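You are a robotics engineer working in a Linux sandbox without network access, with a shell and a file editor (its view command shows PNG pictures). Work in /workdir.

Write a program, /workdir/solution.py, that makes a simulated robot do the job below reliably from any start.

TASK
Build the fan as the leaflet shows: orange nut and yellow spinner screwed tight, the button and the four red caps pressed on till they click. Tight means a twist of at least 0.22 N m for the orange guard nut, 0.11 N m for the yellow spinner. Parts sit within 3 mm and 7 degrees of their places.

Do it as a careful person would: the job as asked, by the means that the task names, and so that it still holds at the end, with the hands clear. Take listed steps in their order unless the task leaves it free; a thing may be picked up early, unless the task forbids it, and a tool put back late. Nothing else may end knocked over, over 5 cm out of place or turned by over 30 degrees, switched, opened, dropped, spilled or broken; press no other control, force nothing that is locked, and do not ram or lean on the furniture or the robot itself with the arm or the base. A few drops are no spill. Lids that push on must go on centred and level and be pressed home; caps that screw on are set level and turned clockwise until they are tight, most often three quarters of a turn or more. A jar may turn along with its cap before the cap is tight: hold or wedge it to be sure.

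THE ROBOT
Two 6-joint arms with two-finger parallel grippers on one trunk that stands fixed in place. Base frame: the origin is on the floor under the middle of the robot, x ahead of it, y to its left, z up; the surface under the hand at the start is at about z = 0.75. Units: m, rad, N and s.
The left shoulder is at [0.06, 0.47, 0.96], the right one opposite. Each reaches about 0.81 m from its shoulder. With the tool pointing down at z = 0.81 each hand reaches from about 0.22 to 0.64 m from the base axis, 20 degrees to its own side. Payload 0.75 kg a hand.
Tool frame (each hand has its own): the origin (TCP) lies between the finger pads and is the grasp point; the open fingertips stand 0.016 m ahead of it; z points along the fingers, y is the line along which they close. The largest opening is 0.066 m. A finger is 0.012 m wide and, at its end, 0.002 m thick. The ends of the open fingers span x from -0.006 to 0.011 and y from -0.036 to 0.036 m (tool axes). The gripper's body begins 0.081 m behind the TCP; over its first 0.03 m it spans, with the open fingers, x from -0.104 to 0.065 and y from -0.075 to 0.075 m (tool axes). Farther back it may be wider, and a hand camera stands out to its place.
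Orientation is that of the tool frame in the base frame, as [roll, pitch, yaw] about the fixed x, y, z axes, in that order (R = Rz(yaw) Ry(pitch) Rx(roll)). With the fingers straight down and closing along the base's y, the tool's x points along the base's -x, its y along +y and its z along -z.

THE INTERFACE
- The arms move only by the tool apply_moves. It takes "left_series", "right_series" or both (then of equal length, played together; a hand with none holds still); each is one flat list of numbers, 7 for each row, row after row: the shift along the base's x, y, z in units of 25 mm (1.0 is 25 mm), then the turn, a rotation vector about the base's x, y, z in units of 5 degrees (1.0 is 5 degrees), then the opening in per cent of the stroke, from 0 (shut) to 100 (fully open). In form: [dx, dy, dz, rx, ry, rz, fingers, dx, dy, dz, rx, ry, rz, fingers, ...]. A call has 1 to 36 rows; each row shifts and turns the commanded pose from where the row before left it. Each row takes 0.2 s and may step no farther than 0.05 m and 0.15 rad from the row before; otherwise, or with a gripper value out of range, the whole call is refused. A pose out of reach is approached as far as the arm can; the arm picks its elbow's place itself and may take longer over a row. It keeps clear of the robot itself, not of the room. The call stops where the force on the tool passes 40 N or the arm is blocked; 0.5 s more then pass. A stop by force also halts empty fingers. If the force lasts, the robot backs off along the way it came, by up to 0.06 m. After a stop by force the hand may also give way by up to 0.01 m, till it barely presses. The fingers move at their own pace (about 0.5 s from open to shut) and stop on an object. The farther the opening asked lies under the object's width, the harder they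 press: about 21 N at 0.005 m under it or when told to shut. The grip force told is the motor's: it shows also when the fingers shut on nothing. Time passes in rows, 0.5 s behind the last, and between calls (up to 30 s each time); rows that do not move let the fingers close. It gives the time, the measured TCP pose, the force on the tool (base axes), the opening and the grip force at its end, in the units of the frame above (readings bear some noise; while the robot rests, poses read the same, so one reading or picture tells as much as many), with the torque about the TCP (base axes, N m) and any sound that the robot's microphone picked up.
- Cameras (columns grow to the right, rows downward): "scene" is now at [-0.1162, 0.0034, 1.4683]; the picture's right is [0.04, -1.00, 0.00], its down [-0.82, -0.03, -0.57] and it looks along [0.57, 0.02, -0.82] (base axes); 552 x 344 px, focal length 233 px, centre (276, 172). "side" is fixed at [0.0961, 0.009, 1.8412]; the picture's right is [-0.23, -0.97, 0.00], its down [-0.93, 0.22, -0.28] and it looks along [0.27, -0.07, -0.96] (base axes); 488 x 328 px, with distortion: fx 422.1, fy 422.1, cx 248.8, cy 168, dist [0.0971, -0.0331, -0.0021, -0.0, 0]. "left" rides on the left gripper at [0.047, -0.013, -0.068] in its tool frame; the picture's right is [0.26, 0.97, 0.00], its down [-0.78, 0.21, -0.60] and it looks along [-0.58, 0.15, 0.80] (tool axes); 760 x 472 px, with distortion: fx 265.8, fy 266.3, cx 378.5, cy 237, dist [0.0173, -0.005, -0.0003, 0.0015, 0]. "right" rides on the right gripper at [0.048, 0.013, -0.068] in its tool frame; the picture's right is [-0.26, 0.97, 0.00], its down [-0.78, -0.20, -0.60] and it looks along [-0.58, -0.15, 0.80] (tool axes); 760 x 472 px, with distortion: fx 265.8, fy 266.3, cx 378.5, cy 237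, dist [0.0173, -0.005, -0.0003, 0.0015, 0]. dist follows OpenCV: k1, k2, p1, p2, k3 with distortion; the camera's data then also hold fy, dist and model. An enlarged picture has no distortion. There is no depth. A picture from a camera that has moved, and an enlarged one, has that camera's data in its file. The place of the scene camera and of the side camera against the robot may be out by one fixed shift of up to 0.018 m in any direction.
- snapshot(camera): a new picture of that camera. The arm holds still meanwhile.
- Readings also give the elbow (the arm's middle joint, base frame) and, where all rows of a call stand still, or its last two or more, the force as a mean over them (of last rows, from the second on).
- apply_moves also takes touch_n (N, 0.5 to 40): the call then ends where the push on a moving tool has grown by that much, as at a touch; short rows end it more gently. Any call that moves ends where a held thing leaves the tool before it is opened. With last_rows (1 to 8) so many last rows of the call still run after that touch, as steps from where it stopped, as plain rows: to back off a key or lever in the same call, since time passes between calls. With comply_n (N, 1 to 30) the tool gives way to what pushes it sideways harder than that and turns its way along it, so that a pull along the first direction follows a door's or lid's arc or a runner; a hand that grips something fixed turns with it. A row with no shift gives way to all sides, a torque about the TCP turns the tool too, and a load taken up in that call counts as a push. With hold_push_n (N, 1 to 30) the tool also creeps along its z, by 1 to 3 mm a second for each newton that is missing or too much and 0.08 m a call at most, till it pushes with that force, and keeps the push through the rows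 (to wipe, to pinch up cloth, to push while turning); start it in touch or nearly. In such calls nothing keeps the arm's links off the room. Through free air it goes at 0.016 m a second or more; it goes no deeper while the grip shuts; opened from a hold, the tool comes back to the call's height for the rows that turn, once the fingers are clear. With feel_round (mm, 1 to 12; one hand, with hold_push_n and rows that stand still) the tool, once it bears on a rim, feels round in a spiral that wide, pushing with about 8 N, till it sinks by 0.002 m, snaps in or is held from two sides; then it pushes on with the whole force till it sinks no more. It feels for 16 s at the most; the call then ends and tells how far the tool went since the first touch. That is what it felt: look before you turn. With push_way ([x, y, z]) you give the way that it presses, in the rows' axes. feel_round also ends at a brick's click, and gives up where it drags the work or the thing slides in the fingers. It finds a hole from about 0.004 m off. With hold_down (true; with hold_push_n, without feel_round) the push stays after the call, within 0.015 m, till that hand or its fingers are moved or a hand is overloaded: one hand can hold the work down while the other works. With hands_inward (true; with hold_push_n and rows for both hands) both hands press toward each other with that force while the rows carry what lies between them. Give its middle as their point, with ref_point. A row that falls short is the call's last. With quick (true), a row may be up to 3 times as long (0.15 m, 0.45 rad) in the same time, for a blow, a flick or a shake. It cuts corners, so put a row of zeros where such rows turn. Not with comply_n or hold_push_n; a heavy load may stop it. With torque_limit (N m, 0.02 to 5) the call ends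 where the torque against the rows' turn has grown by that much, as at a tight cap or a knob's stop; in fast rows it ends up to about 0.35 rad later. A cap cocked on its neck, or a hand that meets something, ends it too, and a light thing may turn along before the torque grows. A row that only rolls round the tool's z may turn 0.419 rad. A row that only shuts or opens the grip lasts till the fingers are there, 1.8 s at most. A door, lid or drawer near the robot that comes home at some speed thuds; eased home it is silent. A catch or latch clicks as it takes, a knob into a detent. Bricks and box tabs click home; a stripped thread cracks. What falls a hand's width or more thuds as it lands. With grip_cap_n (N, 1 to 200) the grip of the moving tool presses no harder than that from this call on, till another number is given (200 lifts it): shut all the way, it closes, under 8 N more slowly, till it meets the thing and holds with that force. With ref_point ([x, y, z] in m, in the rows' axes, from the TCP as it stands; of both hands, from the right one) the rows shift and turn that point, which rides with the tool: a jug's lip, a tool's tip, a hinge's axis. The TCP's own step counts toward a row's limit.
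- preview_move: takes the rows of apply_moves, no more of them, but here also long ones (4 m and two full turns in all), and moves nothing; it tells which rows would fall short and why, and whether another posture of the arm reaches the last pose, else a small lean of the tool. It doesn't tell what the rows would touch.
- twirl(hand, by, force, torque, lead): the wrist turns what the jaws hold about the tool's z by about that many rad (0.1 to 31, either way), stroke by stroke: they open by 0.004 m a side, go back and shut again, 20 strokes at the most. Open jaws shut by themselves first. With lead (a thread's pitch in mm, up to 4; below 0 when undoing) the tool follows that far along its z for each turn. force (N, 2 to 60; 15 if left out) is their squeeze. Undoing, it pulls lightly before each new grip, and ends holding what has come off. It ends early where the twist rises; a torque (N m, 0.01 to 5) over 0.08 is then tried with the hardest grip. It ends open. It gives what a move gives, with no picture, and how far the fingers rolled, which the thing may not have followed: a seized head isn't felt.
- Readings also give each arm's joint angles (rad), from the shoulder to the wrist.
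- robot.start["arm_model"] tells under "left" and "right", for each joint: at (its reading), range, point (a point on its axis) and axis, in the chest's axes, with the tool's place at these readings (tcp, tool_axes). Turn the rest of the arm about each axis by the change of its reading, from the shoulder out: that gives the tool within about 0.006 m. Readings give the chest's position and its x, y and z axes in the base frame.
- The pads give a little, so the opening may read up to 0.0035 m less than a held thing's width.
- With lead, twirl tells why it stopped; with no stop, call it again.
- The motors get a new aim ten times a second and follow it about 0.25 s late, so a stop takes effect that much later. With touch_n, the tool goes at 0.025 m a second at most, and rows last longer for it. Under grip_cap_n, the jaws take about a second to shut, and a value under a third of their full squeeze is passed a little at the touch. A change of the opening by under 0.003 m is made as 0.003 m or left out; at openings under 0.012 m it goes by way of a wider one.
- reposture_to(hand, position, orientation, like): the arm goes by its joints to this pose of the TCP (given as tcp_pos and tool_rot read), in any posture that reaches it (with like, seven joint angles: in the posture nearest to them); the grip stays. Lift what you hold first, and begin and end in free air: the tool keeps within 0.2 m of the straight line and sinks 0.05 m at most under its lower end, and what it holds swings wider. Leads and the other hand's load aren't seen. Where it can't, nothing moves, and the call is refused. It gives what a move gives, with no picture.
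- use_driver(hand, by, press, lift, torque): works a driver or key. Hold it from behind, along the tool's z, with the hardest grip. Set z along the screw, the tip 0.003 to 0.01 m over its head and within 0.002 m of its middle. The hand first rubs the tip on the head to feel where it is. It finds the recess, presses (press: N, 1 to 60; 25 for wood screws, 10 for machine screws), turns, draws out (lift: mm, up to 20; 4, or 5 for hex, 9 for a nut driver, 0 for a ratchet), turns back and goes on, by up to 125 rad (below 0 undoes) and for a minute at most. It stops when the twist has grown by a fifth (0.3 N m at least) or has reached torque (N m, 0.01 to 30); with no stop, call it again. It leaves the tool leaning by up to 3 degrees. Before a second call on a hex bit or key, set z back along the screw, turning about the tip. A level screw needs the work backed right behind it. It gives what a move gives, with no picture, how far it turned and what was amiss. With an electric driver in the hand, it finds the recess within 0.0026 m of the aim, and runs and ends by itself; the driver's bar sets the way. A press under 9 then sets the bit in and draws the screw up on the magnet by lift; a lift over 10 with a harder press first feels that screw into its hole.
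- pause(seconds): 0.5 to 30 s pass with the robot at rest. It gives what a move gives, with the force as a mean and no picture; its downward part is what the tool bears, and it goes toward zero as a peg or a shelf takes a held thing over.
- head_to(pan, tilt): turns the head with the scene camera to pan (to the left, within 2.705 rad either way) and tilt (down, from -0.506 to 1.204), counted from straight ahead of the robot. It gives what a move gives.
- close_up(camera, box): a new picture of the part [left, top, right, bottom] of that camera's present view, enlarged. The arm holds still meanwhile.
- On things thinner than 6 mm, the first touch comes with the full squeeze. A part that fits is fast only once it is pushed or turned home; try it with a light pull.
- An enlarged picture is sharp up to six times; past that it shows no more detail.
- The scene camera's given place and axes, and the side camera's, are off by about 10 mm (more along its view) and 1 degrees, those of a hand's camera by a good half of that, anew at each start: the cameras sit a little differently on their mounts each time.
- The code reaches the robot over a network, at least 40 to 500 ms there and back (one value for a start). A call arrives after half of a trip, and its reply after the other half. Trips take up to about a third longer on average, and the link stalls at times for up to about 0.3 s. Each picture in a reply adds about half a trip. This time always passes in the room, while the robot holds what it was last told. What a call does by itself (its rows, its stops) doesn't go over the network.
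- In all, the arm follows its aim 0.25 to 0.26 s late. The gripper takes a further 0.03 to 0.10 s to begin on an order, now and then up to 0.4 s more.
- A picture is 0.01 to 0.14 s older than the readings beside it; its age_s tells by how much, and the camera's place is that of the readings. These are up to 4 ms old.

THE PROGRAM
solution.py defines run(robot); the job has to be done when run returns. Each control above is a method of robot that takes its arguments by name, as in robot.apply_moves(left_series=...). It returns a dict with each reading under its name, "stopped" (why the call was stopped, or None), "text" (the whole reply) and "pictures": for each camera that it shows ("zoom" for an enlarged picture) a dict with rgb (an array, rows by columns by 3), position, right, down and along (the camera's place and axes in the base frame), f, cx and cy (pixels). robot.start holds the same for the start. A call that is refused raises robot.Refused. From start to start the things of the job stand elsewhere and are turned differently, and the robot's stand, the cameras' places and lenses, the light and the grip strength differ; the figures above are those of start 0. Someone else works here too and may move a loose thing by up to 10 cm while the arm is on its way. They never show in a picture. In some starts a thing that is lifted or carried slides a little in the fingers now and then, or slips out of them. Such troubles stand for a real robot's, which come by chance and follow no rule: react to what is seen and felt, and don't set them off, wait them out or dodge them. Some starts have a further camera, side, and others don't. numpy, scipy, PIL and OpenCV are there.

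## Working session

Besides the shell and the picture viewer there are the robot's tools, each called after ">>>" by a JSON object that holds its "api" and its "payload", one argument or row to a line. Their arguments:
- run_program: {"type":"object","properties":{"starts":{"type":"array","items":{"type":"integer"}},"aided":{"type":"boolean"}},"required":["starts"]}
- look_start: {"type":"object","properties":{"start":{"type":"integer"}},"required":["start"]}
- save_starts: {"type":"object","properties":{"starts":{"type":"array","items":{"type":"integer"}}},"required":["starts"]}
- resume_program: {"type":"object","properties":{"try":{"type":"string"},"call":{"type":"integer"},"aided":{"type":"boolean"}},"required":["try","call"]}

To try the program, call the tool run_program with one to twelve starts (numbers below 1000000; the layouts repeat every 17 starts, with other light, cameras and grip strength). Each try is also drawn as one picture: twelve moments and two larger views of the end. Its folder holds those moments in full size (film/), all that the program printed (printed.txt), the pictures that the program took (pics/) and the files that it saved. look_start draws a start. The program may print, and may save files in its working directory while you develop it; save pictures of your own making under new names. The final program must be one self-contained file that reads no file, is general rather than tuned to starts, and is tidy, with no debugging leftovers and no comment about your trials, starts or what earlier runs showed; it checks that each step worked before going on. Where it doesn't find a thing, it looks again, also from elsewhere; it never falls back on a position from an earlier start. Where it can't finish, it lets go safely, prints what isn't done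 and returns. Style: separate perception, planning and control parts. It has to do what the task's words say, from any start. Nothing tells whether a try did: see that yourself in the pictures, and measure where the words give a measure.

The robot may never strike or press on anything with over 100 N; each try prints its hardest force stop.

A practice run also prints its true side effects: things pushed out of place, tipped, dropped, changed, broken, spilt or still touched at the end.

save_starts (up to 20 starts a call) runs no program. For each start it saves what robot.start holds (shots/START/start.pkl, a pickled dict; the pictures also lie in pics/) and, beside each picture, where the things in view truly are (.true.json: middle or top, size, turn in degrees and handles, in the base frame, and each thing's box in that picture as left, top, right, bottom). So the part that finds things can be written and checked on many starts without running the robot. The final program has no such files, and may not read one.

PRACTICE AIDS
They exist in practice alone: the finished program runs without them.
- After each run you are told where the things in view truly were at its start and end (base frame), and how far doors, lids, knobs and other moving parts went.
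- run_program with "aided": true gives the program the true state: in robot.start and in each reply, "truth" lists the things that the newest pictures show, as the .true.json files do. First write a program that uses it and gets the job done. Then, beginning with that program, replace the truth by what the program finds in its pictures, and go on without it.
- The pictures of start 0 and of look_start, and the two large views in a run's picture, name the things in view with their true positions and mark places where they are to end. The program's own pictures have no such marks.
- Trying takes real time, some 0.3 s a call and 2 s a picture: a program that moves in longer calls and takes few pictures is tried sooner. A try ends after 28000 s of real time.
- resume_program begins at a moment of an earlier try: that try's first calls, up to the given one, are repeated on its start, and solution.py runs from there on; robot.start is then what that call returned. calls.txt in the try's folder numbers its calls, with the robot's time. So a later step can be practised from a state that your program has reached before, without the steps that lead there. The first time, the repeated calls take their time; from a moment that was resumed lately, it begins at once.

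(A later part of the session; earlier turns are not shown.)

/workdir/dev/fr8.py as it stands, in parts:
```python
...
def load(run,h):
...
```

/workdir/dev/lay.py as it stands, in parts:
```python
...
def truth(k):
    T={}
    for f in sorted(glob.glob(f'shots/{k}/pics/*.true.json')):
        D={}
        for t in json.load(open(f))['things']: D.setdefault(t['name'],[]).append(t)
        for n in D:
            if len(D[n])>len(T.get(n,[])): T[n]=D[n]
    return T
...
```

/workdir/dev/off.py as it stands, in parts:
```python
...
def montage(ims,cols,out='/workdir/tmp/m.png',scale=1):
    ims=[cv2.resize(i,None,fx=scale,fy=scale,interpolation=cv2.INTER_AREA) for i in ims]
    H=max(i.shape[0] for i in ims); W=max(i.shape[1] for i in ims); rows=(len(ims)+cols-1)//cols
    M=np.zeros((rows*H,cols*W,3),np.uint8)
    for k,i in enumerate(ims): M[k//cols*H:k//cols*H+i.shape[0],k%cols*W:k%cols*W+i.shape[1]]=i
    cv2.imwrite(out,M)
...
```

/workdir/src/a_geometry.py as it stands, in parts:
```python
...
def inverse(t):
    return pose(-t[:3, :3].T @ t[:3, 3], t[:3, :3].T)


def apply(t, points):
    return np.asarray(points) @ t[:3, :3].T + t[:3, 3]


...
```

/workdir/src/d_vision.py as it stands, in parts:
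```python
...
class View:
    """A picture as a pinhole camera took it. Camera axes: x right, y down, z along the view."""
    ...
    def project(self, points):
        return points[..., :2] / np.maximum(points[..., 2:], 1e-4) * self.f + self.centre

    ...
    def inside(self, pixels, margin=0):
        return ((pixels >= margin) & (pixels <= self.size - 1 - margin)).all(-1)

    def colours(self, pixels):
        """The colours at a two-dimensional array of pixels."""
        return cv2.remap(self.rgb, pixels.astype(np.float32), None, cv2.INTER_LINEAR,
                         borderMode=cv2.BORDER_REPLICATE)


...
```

>>> {"api": "run_program", "payload": {
  "starts": [0,1,2,4,6,7,8,11,12,13,15,16],
  "aided": true
}}

```text
start 0: the program crashed; ended at 12 s after 7 calls; force stops 0; side effects: none; picture: runs/048_start0/film.png
truly, at the start (base frame, m): fan foot with motor middle [0.523, -0.029, 0.835], turned -69.0 degrees; rear guard middle [0.5, 0.31, 0.785], turned -90.0 degrees; blue propeller middle [0.37, 0.165, 0.771], turned -90.0 degrees; front guard middle [0.471, -0.379, 0.785], turned -17.0 degrees; black push button middle [0.455, -0.199, 0.766], turned 150.0 degrees; orange guard nut middle [0.57, -0.19, 0.764], turned 85.0 degrees; yellow spinner middle [0.291, -0.168, 0.768], turned 87.0 degrees; red guard cap middle [0.275, -0.148, 0.758], turned 86.0 degrees; red guard cap middle [0.311, -0.371, 0.766], turned 111.0 degrees; red guard cap middle [0.39, -0.234, 0.766], turned 35.0 degrees; red guard cap middle [0.314, -0.29, 0.766], turned 68.0 degrees; fan parts board middle [0.445, 0.01, 0.754], turned -90.0 degrees; desk fan leaflet middle [0.766, 0.008, 0.883], turned -95.0 degrees
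truly, at the end (base frame, m): fan foot with motor middle [0.523, -0.029, 0.835], turned -69.0 degrees; rear guard middle [0.5, 0.31, 0.785], turned -90.0 degrees; blue propeller middle [0.37, 0.165, 0.771], turned -90.0 degrees; front guard middle [0.471, -0.379, 0.785], turned -17.0 degrees; black push button middle [0.455, -0.199, 0.766], turned 150.0 degrees; orange guard nut middle [0.57, -0.19, 0.764], turned 85.0 degrees; yellow spinner middle [0.291, -0.168, 0.768], turned 87.0 degrees; red guard cap middle [0.275, -0.148, 0.758], turned 86.0 degrees; red guard cap middle [0.311, -0.371, 0.766], turned 111.0 degrees; red guard cap middle [0.39, -0.234, 0.766], turned 35.0 degrees; red guard cap middle [0.314, -0.29, 0.766], turned 68.0 degrees
Traceback (most recent call last):
  File "solution.py", line 824, in run
    y0=T['fan parts board'][1]
       ~^^^^^^^^^^^^^^^^^^^
KeyError: 'fan parts board'

start 1: the program ran to its end; ended at 159 s after 65 calls; force stops 0; side effects: none; picture: runs/048_start1/film.png
truly, at the start (base frame, m): fan foot with motor middle [0.57, 0.133, 0.835], turned 93.0 degrees; rear guard middle [0.55, 0.46, 0.785], turned -90.0 degrees; blue propeller middle [0.42, 0.315, 0.771], turned -90.0 degrees; front guard middle [0.55, -0.14, 0.785], turned -90.0 degrees; black push button middle [0.343, 0.2, 0.766], turned 129.0 degrees; orange guard nut middle [0.585, 0.018, 0.764], turned 38.0 degrees; yellow spinner middle [0.343, -0.16, 0.768], turned -38.0 degrees; red guard cap middle [0.319, -0.048, 0.758], turned 94.0 degrees; red guard cap middle [0.474, -0.284, 0.759], turned 68.0 degrees; red guard cap middle [0.378, -0.098, 0.766], turned -32.0 degrees; red guard cap middle [0.418, -0.171,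 0.766], turned -108.0 degrees; fan parts board middle [0.495, 0.16, 0.754], turned -90.0 degrees
truly, at the end (base frame, m): fan foot with motor middle [0.57, 0.133, 0.835], turned 93.0 degrees; rear guard middle [0.55, 0.46, 0.785], turned -90.0 degrees; blue propeller middle [0.42, 0.315, 0.771], turned -90.0 degrees; front guard middle [0.55, -0.14, 0.785], turned -90.0 degrees; black push button middle [0.343, 0.2, 0.766], turned 129.0 degrees; orange guard nut middle [0.585, 0.018, 0.764], turned 38.0 degrees; yellow spinner middle [0.343, -0.16, 0.768], turned -38.0 degrees; red guard cap middle [0.319, -0.048, 0.758], turned 94.0 degrees; red guard cap middle [0.474, -0.284, 0.759], turned 68.0 degrees; red guard cap middle [0.378, -0.098, 0.766], turned -32.0 degrees; red guard cap middle [0.418, -0.171, 0.766], turned -108.0 degrees; fan parts board middle [0.495, 0.16, 0.754], turned -90.0 degrees
truly, parts that move: clothes peg jaw turns from 0 (shut) to 18 (open) degrees: -0 at the start, -0 to -0 on the way, -0 at the end; clothes peg jaw turns from 0 (shut) to 18 (open) degrees: -0 at the start, -0 to -0 on the way, -0 at the end; tumble dryer water tank slides from 0 (shut) to 200 (open) mm: 0 at the start, 0 to 0 on the way, 0 at the end; clothes peg jaw turns from 0 (shut) to 18 (open) degrees: -0 at the start, -0 to -0 on the way, -0 at the end

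start 2: the program ran to its end; ended at 127 s after 65 calls; force stops 0; side effects: none; picture: runs/048_start2/film.png
truly, at the start (base frame, m): fan foot with motor middle [0.506, 0.161, 0.835], turned -90.0 degrees; rear guard middle [0.55, 0.46, 0.785], turned -90.0 degrees; blue propeller middle [0.42, 0.315, 0.771], turned -90.0 degrees; front guard middle [0.573, -0.183, 0.785], turned 72.0 degrees; black push button middle [0.328, -0.122, 0.762], turned -11.0 degrees; orange guard nut middle [0.554, -0.015, 0.764], turned 88.0 degrees; yellow spinner middle [0.451, -0.019, 0.768], turned 38.0 degrees; red guard cap middle [0.368, 0.051, 0.766], turned 97.0 degrees; red guard cap middle [0.354, -0.255, 0.759], turned -13.0 degrees; red guard cap middle [0.422, -0.144, 0.766], turned 178.0 degrees; red guard cap middle [0.428, -0.237, 0.766], turned -65.0 degrees; fan parts board middle [0.495, 0.16, 0.754], turned -90.0 degrees
truly, at the end (base frame, m): fan foot with motor middle [0.506, 0.161, 0.835], turned -90.0 degrees; rear guard middle [0.55, 0.46, 0.785], turned -90.0 degrees; blue propeller middle [0.42, 0.315, 0.771], turned -90.0 degrees; front guard middle [0.573, -0.183, 0.785], turned 72.0 degrees; black push button middle [0.328, -0.122, 0.762], turned -11.0 degrees; orange guard nut middle [0.554, -0.015, 0.764], turned 88.0 degrees; yellow spinner middle [0.451, -0.019, 0.768], turned 38.0 degrees; red guard cap middle [0.368, 0.051, 0.766], turned 97.0 degrees; red guard cap middle [0.354, -0.255, 0.759], turned -13.0 degrees; red guard cap middle [0.422, -0.144, 0.766], turned 178.0 degrees; red guard cap middle [0.428, -0.237, 0.766], turned -65.0 degrees; clothes peg middle [0.561, -0.529, 0.86], turned -89.0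 degrees; fan parts board middle [0.495, 0.16, 0.754], turned -90.0 degrees
truly, parts that move: clothes peg jaw turns from 0 (shut) to 18 (open) degrees: -0 at the start, -0 to -0 on the way, -0 at the end; clothes peg jaw turns from 0 (shut) to 18 (open) degrees: -0 at the start, -0 to -0 on the way, -0 at the end; tumble dryer water tank slides from 0 (shut) to 200 (open) mm: 0 at the start, 0 to 0 on the way, 0 at the end; clothes peg jaw turns from 0 (shut) to 18 (open) degrees: -0 at the start, -0 to -0 on the way, -0 at the end

start 4: the program ran to its end; ended at 131 s after 65 calls; force stops 0; side effects: none; picture: runs/048_start4/film.png
truly, at the start (base frame, m): fan foot with motor middle [0.537, 0.087, 0.835], turned 96.0 degrees; rear guard middle [0.496, 0.5, 0.785], turned -175.0 degrees; blue propeller middle [0.37, 0.265, 0.771], turned -90.0 degrees; front guard middle [0.51, -0.21, 0.785], turned 144.0 degrees; black push button middle [0.282, -0.082, 0.763], turned 0.0 degrees; orange guard nut middle [0.543, -0.03, 0.764], turned -18.0 degrees; yellow spinner middle [0.306, 0.034, 0.768], turned 176.0 degrees; red guard cap middle [0.359, 0.158, 0.766], turned -150.0 degrees; red guard cap middle [0.306, -0.304, 0.758], turned -12.0 degrees; red guard cap middle [0.324, -0.145, 0.766], turned -147.0 degrees; red guard cap middle [0.35, -0.323, 0.759], turned -161.0 degrees; fan parts board middle [0.445, 0.11, 0.754], turned -90.0 degrees; clothes peg jaw middle [0.5, -0.579, 0.86], turned to -0.0 degrees (shut 0.0, open 18.0)
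truly, at the end (base frame, m): fan foot with motor middle [0.537, 0.087, 0.835], turned 96.0 degrees; rear guard middle [0.496, 0.5, 0.785], turned -175.0 degrees; blue propeller middle [0.37, 0.265, 0.771], turned -90.0 degrees; front guard middle [0.51, -0.21, 0.785], turned 144.0 degrees; black push button middle [0.282, -0.082, 0.763], turned 0.0 degrees; orange guard nut middle [0.543, -0.03, 0.764], turned -18.0 degrees; yellow spinner middle [0.306, 0.034, 0.768], turned 176.0 degrees; red guard cap middle [0.359, 0.158, 0.766], turned -150.0 degrees; red guard cap middle [0.306, -0.304, 0.758], turned -12.0 degrees; red guard cap middle [0.324, -0.145, 0.766], turned -147.0 degrees; red guard cap middle [0.35, -0.323, 0.759], turned -161.0 degrees; fan parts board middle [0.445, 0.11, 0.754], turned -90.0 degrees; clothes peg jaw middle [0.538, -0.579, 0.86], turned to -0.0 degrees (shut 0.0, open 18.0); clothes peg middle [0.549, -0.579, 0.86], turned -92.0 degrees
truly, parts that move: clothes peg jaw turns from 0 (shut) to 18 (open) degrees: -0 at the start, -0 to -0 on the way, -0 at the end; clothes peg jaw turns from 0 (shut) to 18 (open) degrees: -0 at the start, -0 to -0 on the way, -0 at the end; clothes peg jaw turns from 0 (shut) to 18 (open) degrees: -0 at the start, -0 to -0 on the way, -0 at the end; clothes peg jaw turns from 0 (shut) to 18 (open) degrees: -0 at the start, -0 to -0 on the way, -0 at the end; tumble dryer water tank slides from 0 (shut) to 200 (open) mm: 0 at the start, 0 to 0 on the way, 0 at the end; clothes peg jaw turns from 0 (shut) to 18 (open) degrees: -0 at the start, -0 to -0 on the way, -0 at the end

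start 6: the program crashed; ended at 12 s after 7 calls; force stops 0; side effects: none; picture: runs/048_start6/film.png
truly, at the start (base frame, m): fan foot with motor middle [0.456, -0.039, 0.835], turned -90.0 degrees; rear guard middle [0.544, 0.177, 0.785], turned 1.0 degrees; blue propeller middle [0.37, 0.115, 0.771], turned -90.0 degrees; front guard middle [0.473, -0.449, 0.785], turned -76.0 degrees; black push button middle [0.296, -0.074, 0.766], turned 90.0 degrees; orange guard nut middle [0.515, -0.185, 0.764], turned -90.0 degrees; yellow spinner middle [0.3, -0.12, 0.768], turned 161.0 degrees; red guard cap middle [0.302, -0.23, 0.766], turned -113.0 degrees; red guard cap middle [0.424, -0.306, 0.766], turned -49.0 degrees; red guard cap middle [0.306, -0.434, 0.766], turned 41.0 degrees; red guard cap middle [0.315, -0.476, 0.759], turned -70.0 degrees; fan parts board middle [0.445, -0.04, 0.754], turned -90.0 degrees; desk fan leaflet middle [0.766, -0.059, 0.883], turned -89.0 degrees
truly, at the end (base frame, m): fan foot with motor middle [0.456, -0.039, 0.835], turned -90.0 degrees; rear guard middle [0.544, 0.177, 0.785], turned 1.0 degrees; blue propeller middle [0.37, 0.115, 0.771], turned -90.0 degrees; front guard middle [0.473, -0.449, 0.785], turned -76.0 degrees; black push button middle [0.296, -0.074, 0.766], turned 90.0 degrees; orange guard nut middle [0.515, -0.185, 0.764], turned -90.0 degrees; yellow spinner middle [0.3, -0.12, 0.768], turned 161.0 degrees; red guard cap middle [0.302, -0.23, 0.766], turned -113.0 degrees; red guard cap middle [0.424, -0.306, 0.766], turned -49.0 degrees; red guard cap middle [0.306, -0.434, 0.766], turned 41.0 degrees; red guard cap middle [0.315, -0.476, 0.759], turned -70.0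 degrees
Traceback (most recent call last):
  File "solution.py", line 824, in run
    y0=T['fan parts board'][1]
       ~^^^^^^^^^^^^^^^^^^^
KeyError: 'fan parts board'

start 7: the program ran to its end; ended at 132 s after 65 calls; force stops 0; side effects: none; picture: runs/048_start7/film.png
truly, at the start (base frame, m): fan foot with motor middle [0.486, 0.095, 0.835], turned 82.0 degrees; rear guard middle [0.55, 0.41, 0.785], turned -90.0 degrees; blue propeller middle [0.42, 0.265, 0.771], turned -90.0 degrees; front guard middle [0.621, -0.241, 0.784], turned -127.0 degrees; black push button middle [0.466, -0.029, 0.766], turned -123.0 degrees; orange guard nut middle [0.586, -0.041, 0.764], turned -114.0 degrees; yellow spinner middle [0.378, -0.093, 0.768], turned 105.0 degrees; red guard cap middle [0.346, -0.211, 0.766], turned -108.0 degrees; red guard cap middle [0.376, -0.31, 0.758], turned -5.0 degrees; red guard cap middle [0.47, -0.122, 0.766], turned -161.0 degrees; red guard cap middle [0.437, -0.265, 0.766], turned 79.0 degrees; fan parts board middle [0.495, 0.11, 0.754], turned -90.0 degrees
truly, at the end (base frame, m): fan foot with motor middle [0.486, 0.095, 0.835], turned 82.0 degrees; rear guard middle [0.55, 0.41, 0.785], turned -90.0 degrees; blue propeller middle [0.42, 0.265, 0.771], turned -90.0 degrees; front guard middle [0.621, -0.241, 0.784], turned -127.0 degrees; black push button middle [0.466, -0.029, 0.766], turned -123.0 degrees; orange guard nut middle [0.586, -0.041, 0.764], turned -114.0 degrees; yellow spinner middle [0.378, -0.093, 0.768], turned 105.0 degrees; red guard cap middle [0.346, -0.211, 0.766], turned -108.0 degrees; red guard cap middle [0.376, -0.31, 0.758], turned -5.0 degrees; red guard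 cap middle [0.47, -0.122, 0.766], turned -161.0 degrees; red guard cap middle [0.437, -0.265, 0.766], turned 79.0 degrees; fan parts board middle [0.495, 0.11, 0.754], turned -90.0 degrees
truly, parts that move: clothes peg jaw turns from 0 (shut) to 18 (open) degrees: -0 at the start, -0 to -0 on the way, -0 at the end; clothes peg jaw turns from 0 (shut) to 18 (open) degrees: -0 at the start, -0 to -0 on the way, -0 at the end; clothes peg jaw turns from 0 (shut) to 18 (open) degrees: -0 at the start, -0 to -0 on the way, -0 at the end; tumble dryer water tank slides from 0 (shut) to 200 (open) mm: 0 at the start, 0 to 0 on the way, 0 at the end; clothes peg jaw turns from 0 (shut) to 18 (open) degrees: -0 at the start, -0 to -0 on the way, -0 at the end; clothes peg jaw turns from 0 (shut) to 18 (open) degrees: -0 at the start, -0 to -0 on the way, -0 at the end

start 8: the program crashed; ended at 10 s after 7 calls; force stops 0; side effects: none; picture: runs/048_start8/film.png
truly, at the start (base frame, m): fan foot with motor middle [0.556, 0.011, 0.835], turned -90.0 degrees; rear guard middle [0.599, 0.362, 0.785], turned 86.0 degrees; blue propeller middle [0.47, 0.165, 0.771], turned -90.0 degrees; front guard middle [0.636, -0.346, 0.785], turned 18.0 degrees; black push button middle [0.497, -0.133, 0.766], turned 62.0 degrees; orange guard nut middle [0.615, -0.135, 0.764], turned -90.0 degrees; yellow spinner middle [0.431, -0.159, 0.768], turned 33.0 degrees; red guard cap middle [0.563, -0.173, 0.766], turned 160.0 degrees; red guard cap middle [0.409, -0.264, 0.766], turned -123.0 degrees; red guard cap middle [0.401, -0.23, 0.766], turned -170.0 degrees; red guard cap middle [0.464, -0.384, 0.766], turned 78.0 degrees; fan parts board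 middle [0.545, 0.01, 0.754], turned -90.0 degrees
truly, at the end (base frame, m): fan foot with motor middle [0.556, 0.011, 0.835], turned -90.0 degrees; rear guard middle [0.599, 0.362, 0.785], turned 86.0 degrees; blue propeller middle [0.47, 0.165, 0.771], turned -90.0 degrees; front guard middle [0.636, -0.346, 0.785], turned 18.0 degrees; black push button middle [0.497, -0.133, 0.766], turned 62.0 degrees; orange guard nut middle [0.615, -0.135, 0.764], turned -90.0 degrees; yellow spinner middle [0.431, -0.159, 0.768], turned 33.0 degrees; red guard cap middle [0.563, -0.173, 0.766], turned 160.0 degrees; red guard cap middle [0.409, -0.264, 0.766], turned -123.0 degrees; red guard cap middle [0.401, -0.23, 0.766], turned -170.0 degrees; red guard cap middle [0.464, -0.384, 0.766], turned 78.0 degrees
Traceback (most recent call last):
  File "solution.py", line 824, in run
    y0=T['fan parts board'][1]
       ~^^^^^^^^^^^^^^^^^^^
KeyError: 'fan parts board'

start 11: the program crashed; ended at 10 s after 7 calls; force stops 0; side effects: none; picture: runs/048_start11/film.png
truly, at the start (base frame, m): fan foot with motor middle [0.527, 0.018, 0.835], turned 179.0 degrees; rear guard middle [0.5, 0.31, 0.785], turned -90.0 degrees; blue propeller middle [0.37, 0.165, 0.771], turned -90.0 degrees; front guard middle [0.554, -0.361, 0.784], turned 114.0 degrees; black push button middle [0.281, -0.171, 0.763], turned 16.0 degrees; orange guard nut middle [0.517, -0.181, 0.764], turned -88.0 degrees; yellow spinner middle [0.292, -0.013, 0.768], turned -148.0 degrees; red guard cap middle [0.377, -0.054, 0.766], turned 64.0 degrees; red guard cap middle [0.305, -0.223, 0.766], turned -11.0 degrees; red guard cap middle [0.395, -0.236, 0.766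], turned -117.0 degrees; red guard cap middle [0.301, -0.316, 0.766], turned -54.0 degrees; fan parts board middle [0.445, 0.01, 0.754], turned -90.0 degrees
truly, at the end (base frame, m): fan foot with motor middle [0.527, 0.018, 0.835], turned 179.0 degrees; rear guard middle [0.5, 0.31, 0.785], turned -90.0 degrees; blue propeller middle [0.37, 0.165, 0.771], turned -90.0 degrees; front guard middle [0.554, -0.361, 0.784], turned 114.0 degrees; black push button middle [0.281, -0.171, 0.763], turned 16.0 degrees; orange guard nut middle [0.517, -0.181, 0.764], turned -88.0 degrees; yellow spinner middle [0.292, -0.013, 0.768], turned -148.0 degrees; red guard cap middle [0.377, -0.054, 0.766], turned 64.0 degrees; red guard cap middle [0.305, -0.223, 0.766], turned -11.0 degrees; red guard cap middle [0.395, -0.236, 0.766], turned -117.0 degrees; red guard cap middle [0.301, -0.316, 0.766], turned -54.0 degrees
Traceback (most recent call last):
  File "solution.py", line 824, in run
    y0=T['fan parts board'][1]
       ~^^^^^^^^^^^^^^^^^^^
KeyError: 'fan parts board'

start 12: the program ran to its end; ended at 126 s after 65 calls; force stops 0; side effects: none; picture: runs/048_start12/film.png
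truly, at the start (base frame, m): fan foot with motor middle [0.537, 0.164, 0.835], turned -90.0 degrees; rear guard middle [0.5, 0.46, 0.785], turned -90.0 degrees; blue propeller middle [0.37, 0.315, 0.771], turned -90.0 degrees; front guard middle [0.548, -0.225, 0.784], turned 32.0 degrees; black push button middle [0.298, -0.019, 0.766], turned 140.0 degrees; orange guard nut middle [0.544, -0.009, 0.764], turned -71.0 degrees; yellow spinner middle [0.358, 0.002, 0.768], turned 33.0 degrees; red guard cap middle [0.34, 0.091, 0.766], turned -11.0 degrees; red guard cap middle [0.302, -0.165, 0.766], turned -111.0 degrees; red guard cap middle [0.322, -0.228, 0.766], turned 70.0 degrees; red guard cap middle [0.369, -0.103, 0.766], turned 162.0 degrees; fan parts board middle [0.445, 0.16, 0.754], turned -90.0 degrees
truly, at the end (base frame, m): fan foot with motor middle [0.537, 0.164, 0.835], turned -90.0 degrees; rear guard middle [0.5, 0.46, 0.785], turned -90.0 degrees; blue propeller middle [0.37, 0.315, 0.771], turned -90.0 degrees; front guard middle [0.548, -0.225, 0.784], turned 32.0 degrees; black push button middle [0.298, -0.019, 0.766], turned 140.0 degrees; orange guard nut middle [0.544, -0.009, 0.764], turned -71.0 degrees; yellow spinner middle [0.358, 0.002, 0.768], turned 33.0 degrees; red guard cap middle [0.34, 0.091, 0.766], turned -11.0 degrees; red guard cap middle [0.302, -0.165, 0.766], turned -111.0 degrees; red guard cap middle [0.322, -0.228, 0.766], turned 70.0 degrees; red guard cap middle [0.369, -0.103, 0.766], turned 162.0 degrees; clothes peg middle [0.511, -0.529, 0.86], turned -89.0 degrees; fan parts board middle [0.445, 0.16, 0.754], turned -90.0 degrees; clothes peg middle [0.593, -0.529, 0.86], turned -91.0 degrees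; tumble dryer water tank middle [0.508, -0.562, 0.768], slid to 0.0 (shut 0.0, open 0.2); clothes peg middle [0.542, -0.615, 0.86], turned -93.0 degrees
truly, parts that move: tumble dryer water tank slides from 0 (shut) to 200 (open) mm: 0 at the start, 0 to 0 on the way, 0 at the end; clothes peg jaw turns from 0 (shut) to 18 (open) degrees: -0 at the start, -0 to -0 on the way, -0 at the end; clothes peg jaw turns from 0 (shut) to 18 (open) degrees: -0 at the start, -0 to -0 on the way, -0 at the end; clothes peg jaw turns from 0 (shut) to 18 (open) degrees: -0 at the start, -0 to -0 on the way, -0 at the end; clothes peg jaw turns from 0 (shut) to 18 (open) degrees: -0 at the start, -0 to -0 on the way, -0 at the end; clothes peg jaw turns from 0 (shut) to 18 (open) degrees: -0 at the start, -0 to -0 on the way, -0 at the end; clothes peg jaw turns from 0 (shut) to 18 (open) degrees: -0 at the start, -0 to -0 on the way, -0 at the end

start 13: the program ran to its end; ended at 125 s after 65 calls; force stops 0; side effects: none; picture: runs/048_start13/film.png
truly, at the start (base frame, m): fan foot with motor middle [0.455, 0.161, 0.835], turned -90.0 degrees; rear guard middle [0.5, 0.46, 0.785], turned -90.0 degrees; blue propeller middle [0.37, 0.315, 0.771], turned -90.0 degrees; front guard middle [0.52, -0.147, 0.785], turned 100.0 degrees; black push button middle [0.301, -0.046, 0.766], turned 148.0 degrees; orange guard nut middle [0.558, 0.009, 0.764], turned 4.0 degrees; yellow spinner middle [0.298, 0.194, 0.768], turned 65.0 degrees; red guard cap middle [0.431, -0.013, 0.766], turned 4.0 degrees; red guard cap middle [0.379, -0.075, 0.766], turned -42.0 degrees; red guard cap middle [0.365, -0.186, 0.766], turned -137.0 degrees; red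 guard cap middle [0.333, -0.271, 0.759], turned -74.0 degrees; fan parts board middle [0.445, 0.16, 0.754], turned -90.0 degrees
truly, at the end (base frame, m): fan foot with motor middle [0.455, 0.161, 0.835], turned -90.0 degrees; rear guard middle [0.5, 0.46, 0.785], turned -90.0 degrees; blue propeller middle [0.37, 0.315, 0.771], turned -90.0 degrees; front guard middle [0.52, -0.147, 0.785], turned 100.0 degrees; black push button middle [0.301, -0.046, 0.766], turned 148.0 degrees; orange guard nut middle [0.558, 0.009, 0.764], turned 4.0 degrees; yellow spinner middle [0.298, 0.194, 0.768], turned 65.0 degrees; red guard cap middle [0.431, -0.013, 0.766], turned 4.0 degrees; red guard cap middle [0.379, -0.075, 0.766], turned -42.0 degrees; red guard cap middle [0.365, -0.186, 0.766], turned -137.0 degrees; red guard cap middle [0.333, -0.271, 0.759], turned -74.0 degrees; clothes peg jaw middle [0.5, -0.529, 0.86], turned to -0.0 degrees (shut 0.0, open 18.0); clothes peg middle [0.511, -0.529, 0.86], turned -89.0 degrees; fan parts board middle [0.445, 0.16, 0.754], turned -90.0 degrees; clothes peg middle [0.594, -0.529, 0.86], turned -91.0 degrees; tumble dryer water tank middle [0.508, -0.561, 0.768], slid to 0.0 (shut 0.0, open 0.2)
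truly, parts that move: clothes peg jaw turns from 0 (shut) to 18 (open) degrees: -0 at the start, -0 to -0 on the way, -0 at the end; clothes peg jaw turns from 0 (shut) to 18 (open) degrees: -0 at the start, -0 to -0 on the way, -0 at the end; clothes peg jaw turns from 0 (shut) to 18 (open) degrees: -0 at the start, -0 to -0 on the way, -0 at the end; tumble dryer water tank slides from 0 (shut) to 200 (open) mm: 0 at the start, 0 to 0 on the way, 0 at the end; clothes peg jaw turns from 0 (shut) to 18 (open) degrees: -0 at the start, -0 to -0 on the way, -0 at the end; clothes peg jaw turns from 0 (shut) to 18 (open) degrees: -0 at the start, -0 to -0 on the way, -0 at the end

start 15: the program ran to its end; ended at 124 s after 65 calls; force stops 0; side effects: none; picture: runs/048_start15/film.png
truly, at the start (base frame, m): fan foot with motor middle [0.456, 0.061, 0.835], turned -90.0 degrees; rear guard middle [0.5, 0.405, 0.785], turned 176.0 degrees; blue propeller middle [0.37, 0.215, 0.771], turned -90.0 degrees; front guard middle [0.53, -0.258, 0.785], turned 14.0 degrees; black push button middle [0.295, -0.254, 0.766], turned 145.0 degrees; orange guard nut middle [0.569, -0.093, 0.764], turned -20.0 degrees; yellow spinner middle [0.359, -0.057, 0.768], turned 53.0 degrees; red guard cap middle [0.292, 0.078, 0.766], turned 100.0 degrees; red guard cap middle [0.336, -0.349, 0.759], turned -91.0 degrees; red guard cap middle [0.377, -0.197, 0.766], turned 92.0 degrees; red guard cap middle [0.376, -0.281, 0.766], turned -18.0 degrees; fan parts board middle [0.445, 0.06, 0.754], turned -90.0 degrees; desk fan leaflet middle [0.773, 0.111, 0.883], turned -104.0 degrees
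truly, at the end (base frame, m): fan foot with motor middle [0.456, 0.061, 0.835], turned -90.0 degrees; rear guard middle [0.5, 0.405, 0.785], turned 176.0 degrees; blue propeller middle [0.37, 0.215, 0.771], turned -90.0 degrees; front guard middle [0.53, -0.258, 0.785], turned 14.0 degrees; black push button middle [0.295, -0.254, 0.766], turned 145.0 degrees; orange guard nut middle [0.569, -0.093, 0.764], turned -20.0 degrees; yellow spinner middle [0.359, -0.057, 0.768], turned 53.0 degrees; red guard cap middle [0.292, 0.078, 0.766], turned 100.0 degrees; red guard cap middle [0.336, -0.349, 0.759], turned -91.0 degrees; red guard cap middle [0.377, -0.197, 0.766], turned 92.0 degrees; red guard cap middle [0.376, -0.281, 0.766], turned -18.0 degrees; clothes peg jaw middle [0.5, -0.629, 0.86], turned to -0.0 degrees (shut 0.0, open 18.0); clothes peg middle [0.511, -0.629, 0.86], turned -89.0 degrees; fan parts board middle [0.445, 0.06, 0.754], turned -90.0 degrees
truly, parts that move: clothes peg jaw turns from 0 (shut) to 18 (open) degrees: -0 at the start, -0 to -0 on the way, -0 at the end; clothes peg jaw turns from 0 (shut) to 18 (open) degrees: -0 at the start, -0 to -0 on the way, -0 at the end; clothes peg jaw turns from 0 (shut) to 18 (open) degrees: -0 at the start, -0 to -0 on the way, -0 at the end; clothes peg jaw turns from 0 (shut) to 18 (open) degrees: -0 at the start, -0 to -0 on the way, -0 at the end

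start 16: the program crashed; ended at 12 s after 7 calls; force stops 0; side effects: none; picture: runs/048_start16/film.png
truly, at the start (base frame, m): fan foot with motor middle [0.456, 0.011, 0.835], turned -90.0 degrees; rear guard middle [0.5, 0.31, 0.785], turned -90.0 degrees; blue propeller middle [0.37, 0.165, 0.771], turned -90.0 degrees; front guard middle [0.539, -0.327, 0.785], turned -7.0 degrees; black push button middle [0.328, -0.014, 0.766], turned 74.0 degrees; orange guard nut middle [0.607, -0.137, 0.763], turned 80.0 degrees; yellow spinner middle [0.35, -0.153, 0.768], turned 159.0 degrees; red guard cap middle [0.313, 0.028, 0.766], turned 91.0 degrees; red guard cap middle [0.387, -0.426, 0.759], turned 113.0 degrees; red guard cap middle [0.376, -0.272, 0.766], turned -94.0 degrees; red guard cap middle [0.306, -0.22, 0.766], turned -36.0 degrees; fan parts board middle [0.445, 0.01, 0.754], turned -90.0 degrees; desk fan leaflet middle [0.753, -0.025, 0.883], turned -90.0 degrees
truly, at the end (base frame, m): fan foot with motor middle [0.456, 0.011, 0.835], turned -90.0 degrees; rear guard middle [0.5, 0.31, 0.785], turned -90.0 degrees; blue propeller middle [0.37, 0.165, 0.771], turned -90.0 degrees; front guard middle [0.539, -0.327, 0.785], turned -7.0 degrees; black push button middle [0.328, -0.014, 0.766], turned 74.0 degrees; orange guard nut middle [0.607, -0.137, 0.763], turned 80.0 degrees; yellow spinner middle [0.35, -0.153, 0.768], turned 159.0 degrees; red guard cap middle [0.313, 0.028, 0.766], turned 91.0 degrees; red guard cap middle [0.387, -0.426, 0.759], turned 113.0 degrees; red guard cap middle [0.376, -0.272, 0.766], turned -94.0 degrees; red guard cap middle [0.306, -0.22, 0.766], turned -36.0 degrees
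Traceback (most recent call last):
  File "solution.py", line 824, in run
    y0=T['fan parts board'][1]
       ~^^^^^^^^^^^^^^^^^^^
KeyError: 'fan parts board'
```

```bash
cd /workdir; ls runs | tail -12
```

```text
048_start0
048_start1
048_start11
048_start12
048_start13
048_start15
048_start16
048_start2
048_start4
048_start6
048_start7
048_start8
```

```bash
cd /workdir; cat > tmp/a.py <<'E'
exec(open('/workdir/dev/off.py').read())
st,log=pickle.load(open('runs/048_start7/log.pkl','rb'))
ims=[p['rgb'][:,:,::-1] for n,k,r in log if n in('snapshot','close_up') for c,p in r['pictures'].items()]
print(len(ims)); montage(ims[:2]+ims[3:7]+ims[17:23]+[ims[7],ims[10],ims[11],ims[14]],4,scale=.55)
E
python tmp/a.py; cat runs/048_start*/printed.txt | grep skip
```

```text
31
```

View /workdir/tmp/m.png

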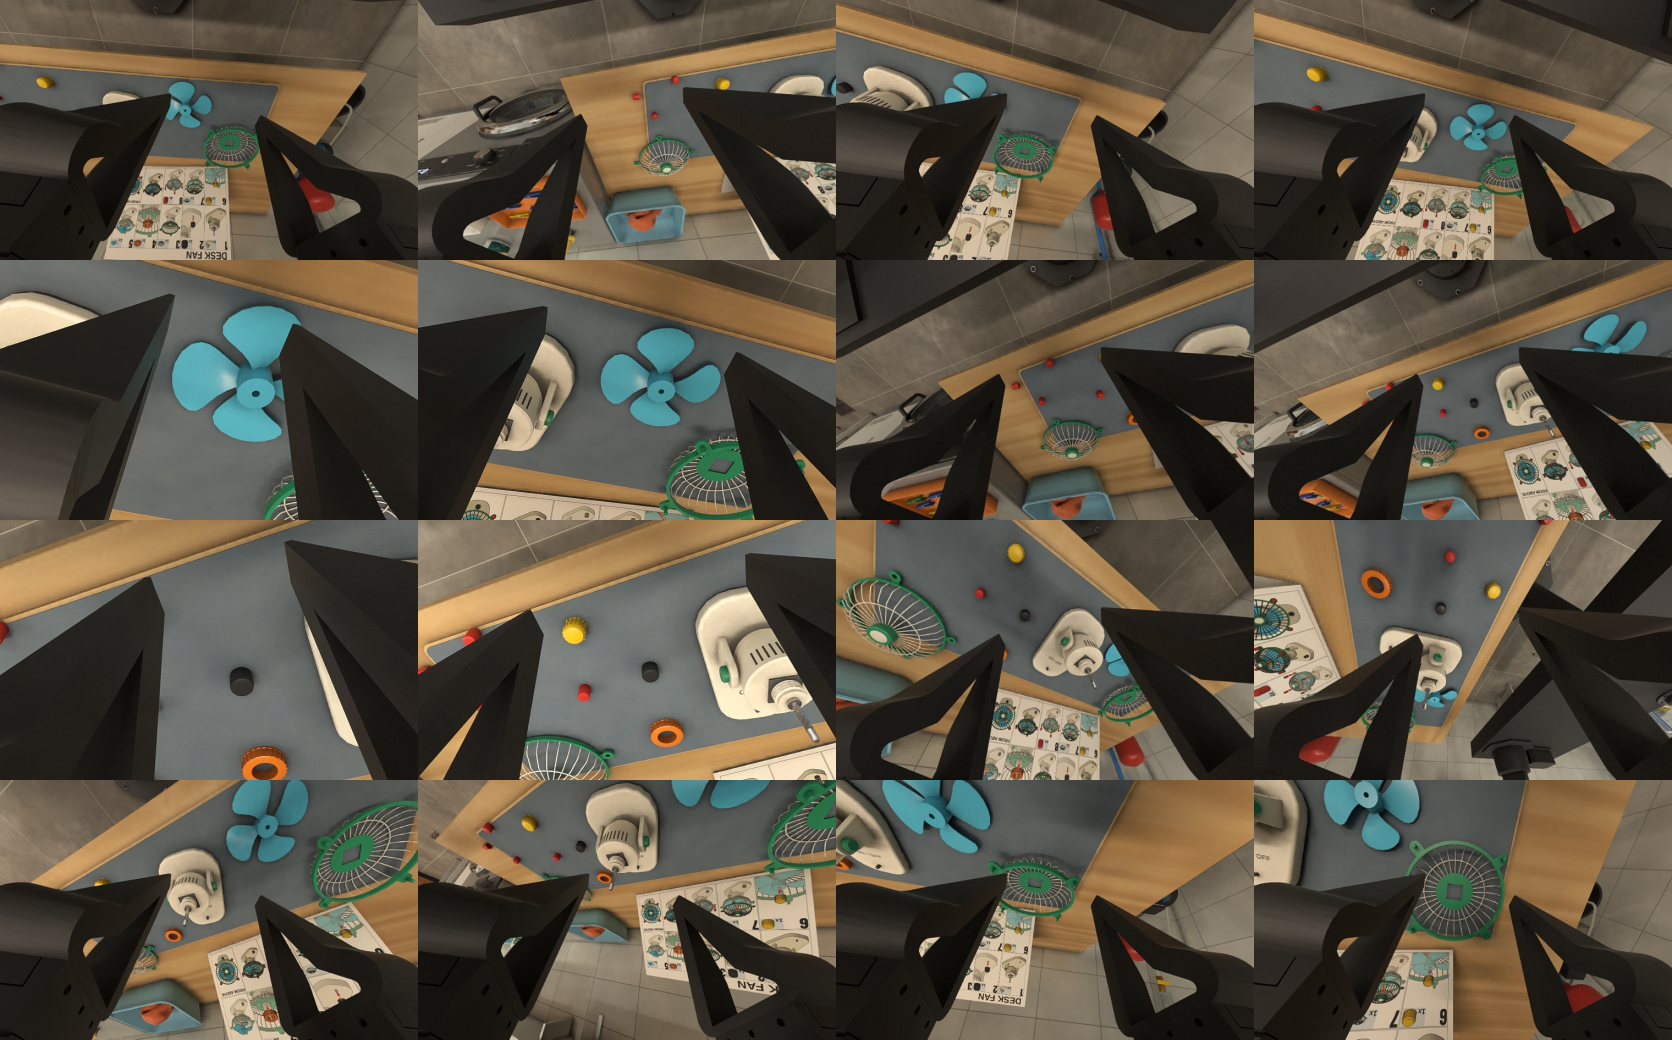

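```bash
cd /workdir; cat > tmp/a.py <<'E'
exec(open('/workdir/dev/lay.py').read())
for k in (1,2,4,7,12,13,15):
    st,log=pickle.load(open(f'runs/048_start{k}/log.pkl','rb')); B=truth(k)['fan parts board'][0]['centre']; out=[]
    for n,kw,r in log:
        if n in('snapshot','close_up'):
            v=View(list(r['pictures'].values())[0]); g=np.mgrid[-.12:.12:40j,-.36:.36:100j].reshape(2,-1).T
            px=v.project(apply(inverse(v.told),np.c_[g+B[:2],np.full(len(g),.757)])); px=px[v.inside(px)&(px[:,1]<(200 if kw['camera']!='scene' else 999))]
            if len(px)<60: out.append('-'); continue
            col=np.median(v.colours(px[None])[0],0); out.append(f"{kw['camera'][0]}{'z' if n!='snapshot' else ''}{col[1]:.0f}/{col[0]/col[2]:.2f}")
    print(k,' '.join(out))
ims=[]
for k in (1,2,4,7,12,15):
    st,log=pickle.load(open(f'runs/048_start{k}/log.pkl','rb'))
    p=[r['pictures']['scene'] for n,kw,r in log if kw.get('camera')=='scene'][0]; ims.append(p['rgb'][:,:,::-1]); print(p['position'],p['along'],st['head pan, tilt'])
montage(ims,3)
E
python tmp/a.py
```

```text
 0 board 0.445,0.010 shaft 0.55,-0.02 toe -159 L0.69 R0.67 |gua L0.47 R0.90 |pro L0.43 R0.71 |gua L0.94 R0.42 |nut L0.83 R0.58 |but L0.78 R0.48 |spi L0.68 R0.38 caps R0.39,0.27,0.41,0.31
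 1 board 0.495,0.160 shaft 0.54,0.13 toe    3 L0.59 R0.77 |gua L0.49 R1.05 |pro L0.39 R0.86 |gua L0.78 R0.59 |nut L0.69 R0.72 |but L0.39 R0.73 |spi L0.69 R0.42 caps R0.50,0.45,0.49,0.47
 2 board 0.495,0.160 shaft 0.54,0.16 toe -180 L0.57 R0.79 |gua L0.49 R1.05 |pro L0.39 R0.86 |gua L0.83 R0.59 |nut L0.69 R0.67 |but L0.65 R0.44 |spi L0.63 R0.60 caps R0.61,0.36,0.49,0.44
 3 board 0.494,0.063 shaft 0.53,0.07 toe -180 L0.62 R0.71 |gua L0.50 R0.97 |pro L0.44 R0.78 |gua L0.91 R0.55 |nut L0.79 R0.68 |but L0.48 R0.64 |spi L0.61 R0.52 caps R0.29,0.41,0.41,0.37
 4 board 0.445,0.110 shaft 0.51,0.08 toe    6 L0.59 R0.71 |gua L0.44 R1.06 |pro L0.37 R0.80 |gua L0.82 R0.52 |nut L0.70 R0.65 |but L0.59 R0.45 |spi L0.50 R0.56 caps R0.70,0.30,0.42,0.33
 5 board 0.545,0.060 shaft 0.56,0.05 toe -178 L0.66 R0.72 |gua L0.55 R0.99 |pro L0.48 R0.80 |gua L0.89 R0.59 |nut L0.84 R0.71 |but L0.66 R0.52 |spi L0.78 R0.62 caps R0.38,0.41,0.47,0.49
 6 board 0.445,-0.040 shaft 0.49,-0.04 toe -180 L0.66 R0.61 |gua L0.57 R0.81 |pro L0.47 R0.66 |gua L1.01 R0.41 |nut L0.80 R0.54 |but L0.59 R0.46 |spi L0.64 R0.42 caps R0.34,0.40,0.25,0.26
 7 board 0.495,0.110 shaft 0.46,0.10 toe   -8 L0.54 R0.69 |gua L0.49 R1.01 |pro L0.41 R0.82 |gua L0.91 R0.61 |nut L0.73 R0.68 |but L0.64 R0.60 |spi L0.65 R0.49 caps R0.39,0.35,0.54,0.43
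 8 board 0.545,0.010 shaft 0.59,0.01 toe -180 L0.70 R0.71 |gua L0.55 R0.99 |pro L0.51 R0.76 |gua L1.00 R0.59 |nut L0.82 R0.65 |but L0.74 R0.55 |spi L0.73 R0.48 caps R0.58,0.41,0.42,0.41
 9 board 0.445,-0.040 shaft 0.49,-0.04 toe -180 L0.66 R0.61 |gua L0.49 R0.85 |pro L0.47 R0.66 |gua L0.99 R0.51 |nut L0.84 R0.60 |but L0.53 R0.52 |spi L0.63 R0.43 caps R0.24,0.33,0.34,0.28
10 board 0.495,0.110 shaft 0.54,0.11 toe -180 L0.60 R0.75 |gua L0.49 R1.01 |pro L0.34 R0.87 |gua L0.88 R0.60 |nut L0.74 R0.68 |but L0.49 R0.61 |spi L0.63 R0.47 caps R0.54,0.42,0.46,0.40
11 board 0.445,0.010 shaft 0.53,-0.01 toe   89 L0.67 R0.65 |gua L0.47 R0.90 |pro L0.43 R0.71 |gua L0.97 R0.51 |nut L0.80 R0.54 |but L0.68 R0.37 |spi L0.54 R0.51 caps R0.52,0.35,0.41,0.29
12 board 0.445,0.160 shaft 0.57,0.16 toe -180 L0.59 R0.81 |gua L0.44 R1.03 |pro L0.35 R0.84 |gua L0.85 R0.55 |nut L0.68 R0.67 |but L0.54 R0.51 |spi L0.55 R0.56 caps R0.63,0.39,0.36,0.48
13 board 0.445,0.160 shaft 0.48,0.16 toe -180 L0.52 R0.76 |gua L0.44 R1.03 |pro L0.35 R0.84 |gua L0.77 R0.56 |nut L0.68 R0.69 |but L0.57 R0.49 |spi L0.36 R0.71 caps R0.59,0.51,0.42,0.34
14 board 0.445,0.110 shaft 0.49,0.11 toe -180 L0.56 R0.72 |gua L0.44 R1.06 |pro L0.43 R0.85 |gua L0.88 R0.51 |nut L0.78 R0.64 |but L0.65 R0.53 |spi L0.61 R0.50 caps R0.40,0.54,0.58,0.34
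15 board 0.445,0.060 shaft 0.49,0.06 toe -180 L0.59 R0.68 |gua L0.44 R0.98 |pro L0.40 R0.75 |gua L0.87 R0.52 |nut L0.76 R0.63 |but L0.76 R0.32 |spi L0.61 R0.51 caps R0.60,0.30,0.42,0.37
16 board 0.445,0.010 shaft 0.49,0.01 toe -180 L0.63 R0.64 |gua L0.47 R0.90 |pro L0.43 R0.71 |gua L0.93 R0.50 |nut L0.82 R0.64 |but L0.55 R0.53 |spi L0.69 R0.43 caps R0.56,0.33,0.37,0.35
1 l20/1.20 r38/1.45 s99/0.83 l21/1.36 l21/1.13 lz44/1.00 lz103/0.77 l79/0.87 l85/0.89 l88/0.87 l80/0.92 l79/0.81 l86/0.83 l100/0.88 l79/0.83 l62/0.85 l90/0.89 r34/1.53 r34/1.45 rz55/1.35 rz128/0.99 r92/1.01 r111/1.01 r98/0.98 r90/0.95 r83/1.01 r88/1.01 r101/1.03 r90/1.04 r99/1.02 r101/0.99
2 l74/0.72 r82/0.93 s87/0.98 l67/0.91 l38/1.18 lz48/0.96 lz73/0.69 l82/0.82 l85/0.88 l80/0.85 l98/0.87 l81/0.85 l77/0.82 l78/0.87 l77/0.85 l76/0.85 l91/0.97 r88/0.90 r80/0.85 rz88/0.91 rz84/0.93 r76/0.92 r76/0.92 r80/0.87 r79/0.87 r89/0.90 - r74/0.91 r96/0.91 r76/0.92 r80/0.90
4 l99/0.85 r69/0.97 s87/0.93 l95/0.87 l95/0.89 lz99/0.80 lz94/0.85 l111/0.91 l95/0.91 l100/0.91 l110/0.95 l92/0.92 l98/0.91 l93/0.92 l96/0.91 l34/1.58 - r77/0.93 r74/0.91 rz90/0.95 rz93/0.95 r80/0.96 r86/0.95 r81/0.95 r81/0.96 r76/0.94 r65/0.98 r76/1.01 r92/0.94 r81/0.97 r90/0.95
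7 l89/0.96 r33/1.31 s87/0.99 l97/1.00 l101/1.01 lz89/0.85 lz77/0.92 l87/0.94 l105/1.03 l88/0.99 l97/1.04 l94/0.99 l90/0.98 l83/1.03 l87/0.99 l93/1.00 l75/1.04 r61/1.07 r61/0.74 rz61/1.40 rz110/0.99 r85/0.98 r90/1.00 r85/0.90 r101/0.96 r98/1.01 - r102/0.99 r103/0.97 r97/0.97 r102/0.97
12 l110/0.89 r118/0.95 s103/0.92 l114/0.90 l111/0.91 lz128/0.71 lz112/0.84 l107/0.93 l110/0.92 l108/0.89 l118/0.93 l110/0.87 l109/0.90 l115/0.92 l108/0.90 l108/0.92 l118/1.01 r111/0.94 r102/0.90 rz120/1.01 rz126/0.96 r112/0.95 r117/0.95 r102/0.94 r107/0.94 r123/0.95 - - r133/0.94 r117/0.94 r123/0.94
13 l88/0.94 r25/1.54 s107/0.88 l91/0.92 l92/0.90 lz100/0.83 lz103/0.84 l94/0.94 l101/0.99 l106/0.96 l110/0.98 l91/0.97 l105/0.93 l101/0.99 l94/0.98 l95/0.90 l112/0.99 r45/1.58 r38/1.41 rz59/1.45 rz118/0.97 r91/0.98 r93/0.98 r89/0.95 r90/0.96 r41/1.71 r87/0.99 r91/1.08 r88/1.00 r95/1.00 r97/0.97
15 l84/1.01 r80/0.97 s97/1.03 l77/1.01 l80/1.00 lz79/0.85 lz83/0.92 l76/1.00 l85/1.06 l85/1.03 l90/1.06 l75/1.01 l80/1.06 l89/1.06 l76/1.02 l32/2.01 - r79/1.00 r75/0.96 rz74/1.03 rz76/1.01 r78/1.00 r91/1.01 r78/0.94 r89/0.99 r86/1.04 r41/1.79 r66/1.10 r88/1.00 r90/1.00 r87/1.00
[-0.103  0.028  1.49 ] [ 0.711  0.189 -0.678] [0.26, 0.745]
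[-0.113  0.018  1.474] [ 0.612  0.115 -0.782] [0.185, 0.899]
[-0.105  0.021  1.485] [ 0.688  0.139 -0.713] [0.199, 0.792]
[-0.104  0.022  1.487] [ 0.697  0.152 -0.7  ] [0.215, 0.777]
[-0.105 -0.002  1.481] [ 0.677 -0.014 -0.735] [-0.021, 0.826]
[-0.111  0.012  1.475] [ 0.621  0.076 -0.78 ] [0.122, 0.895]
```

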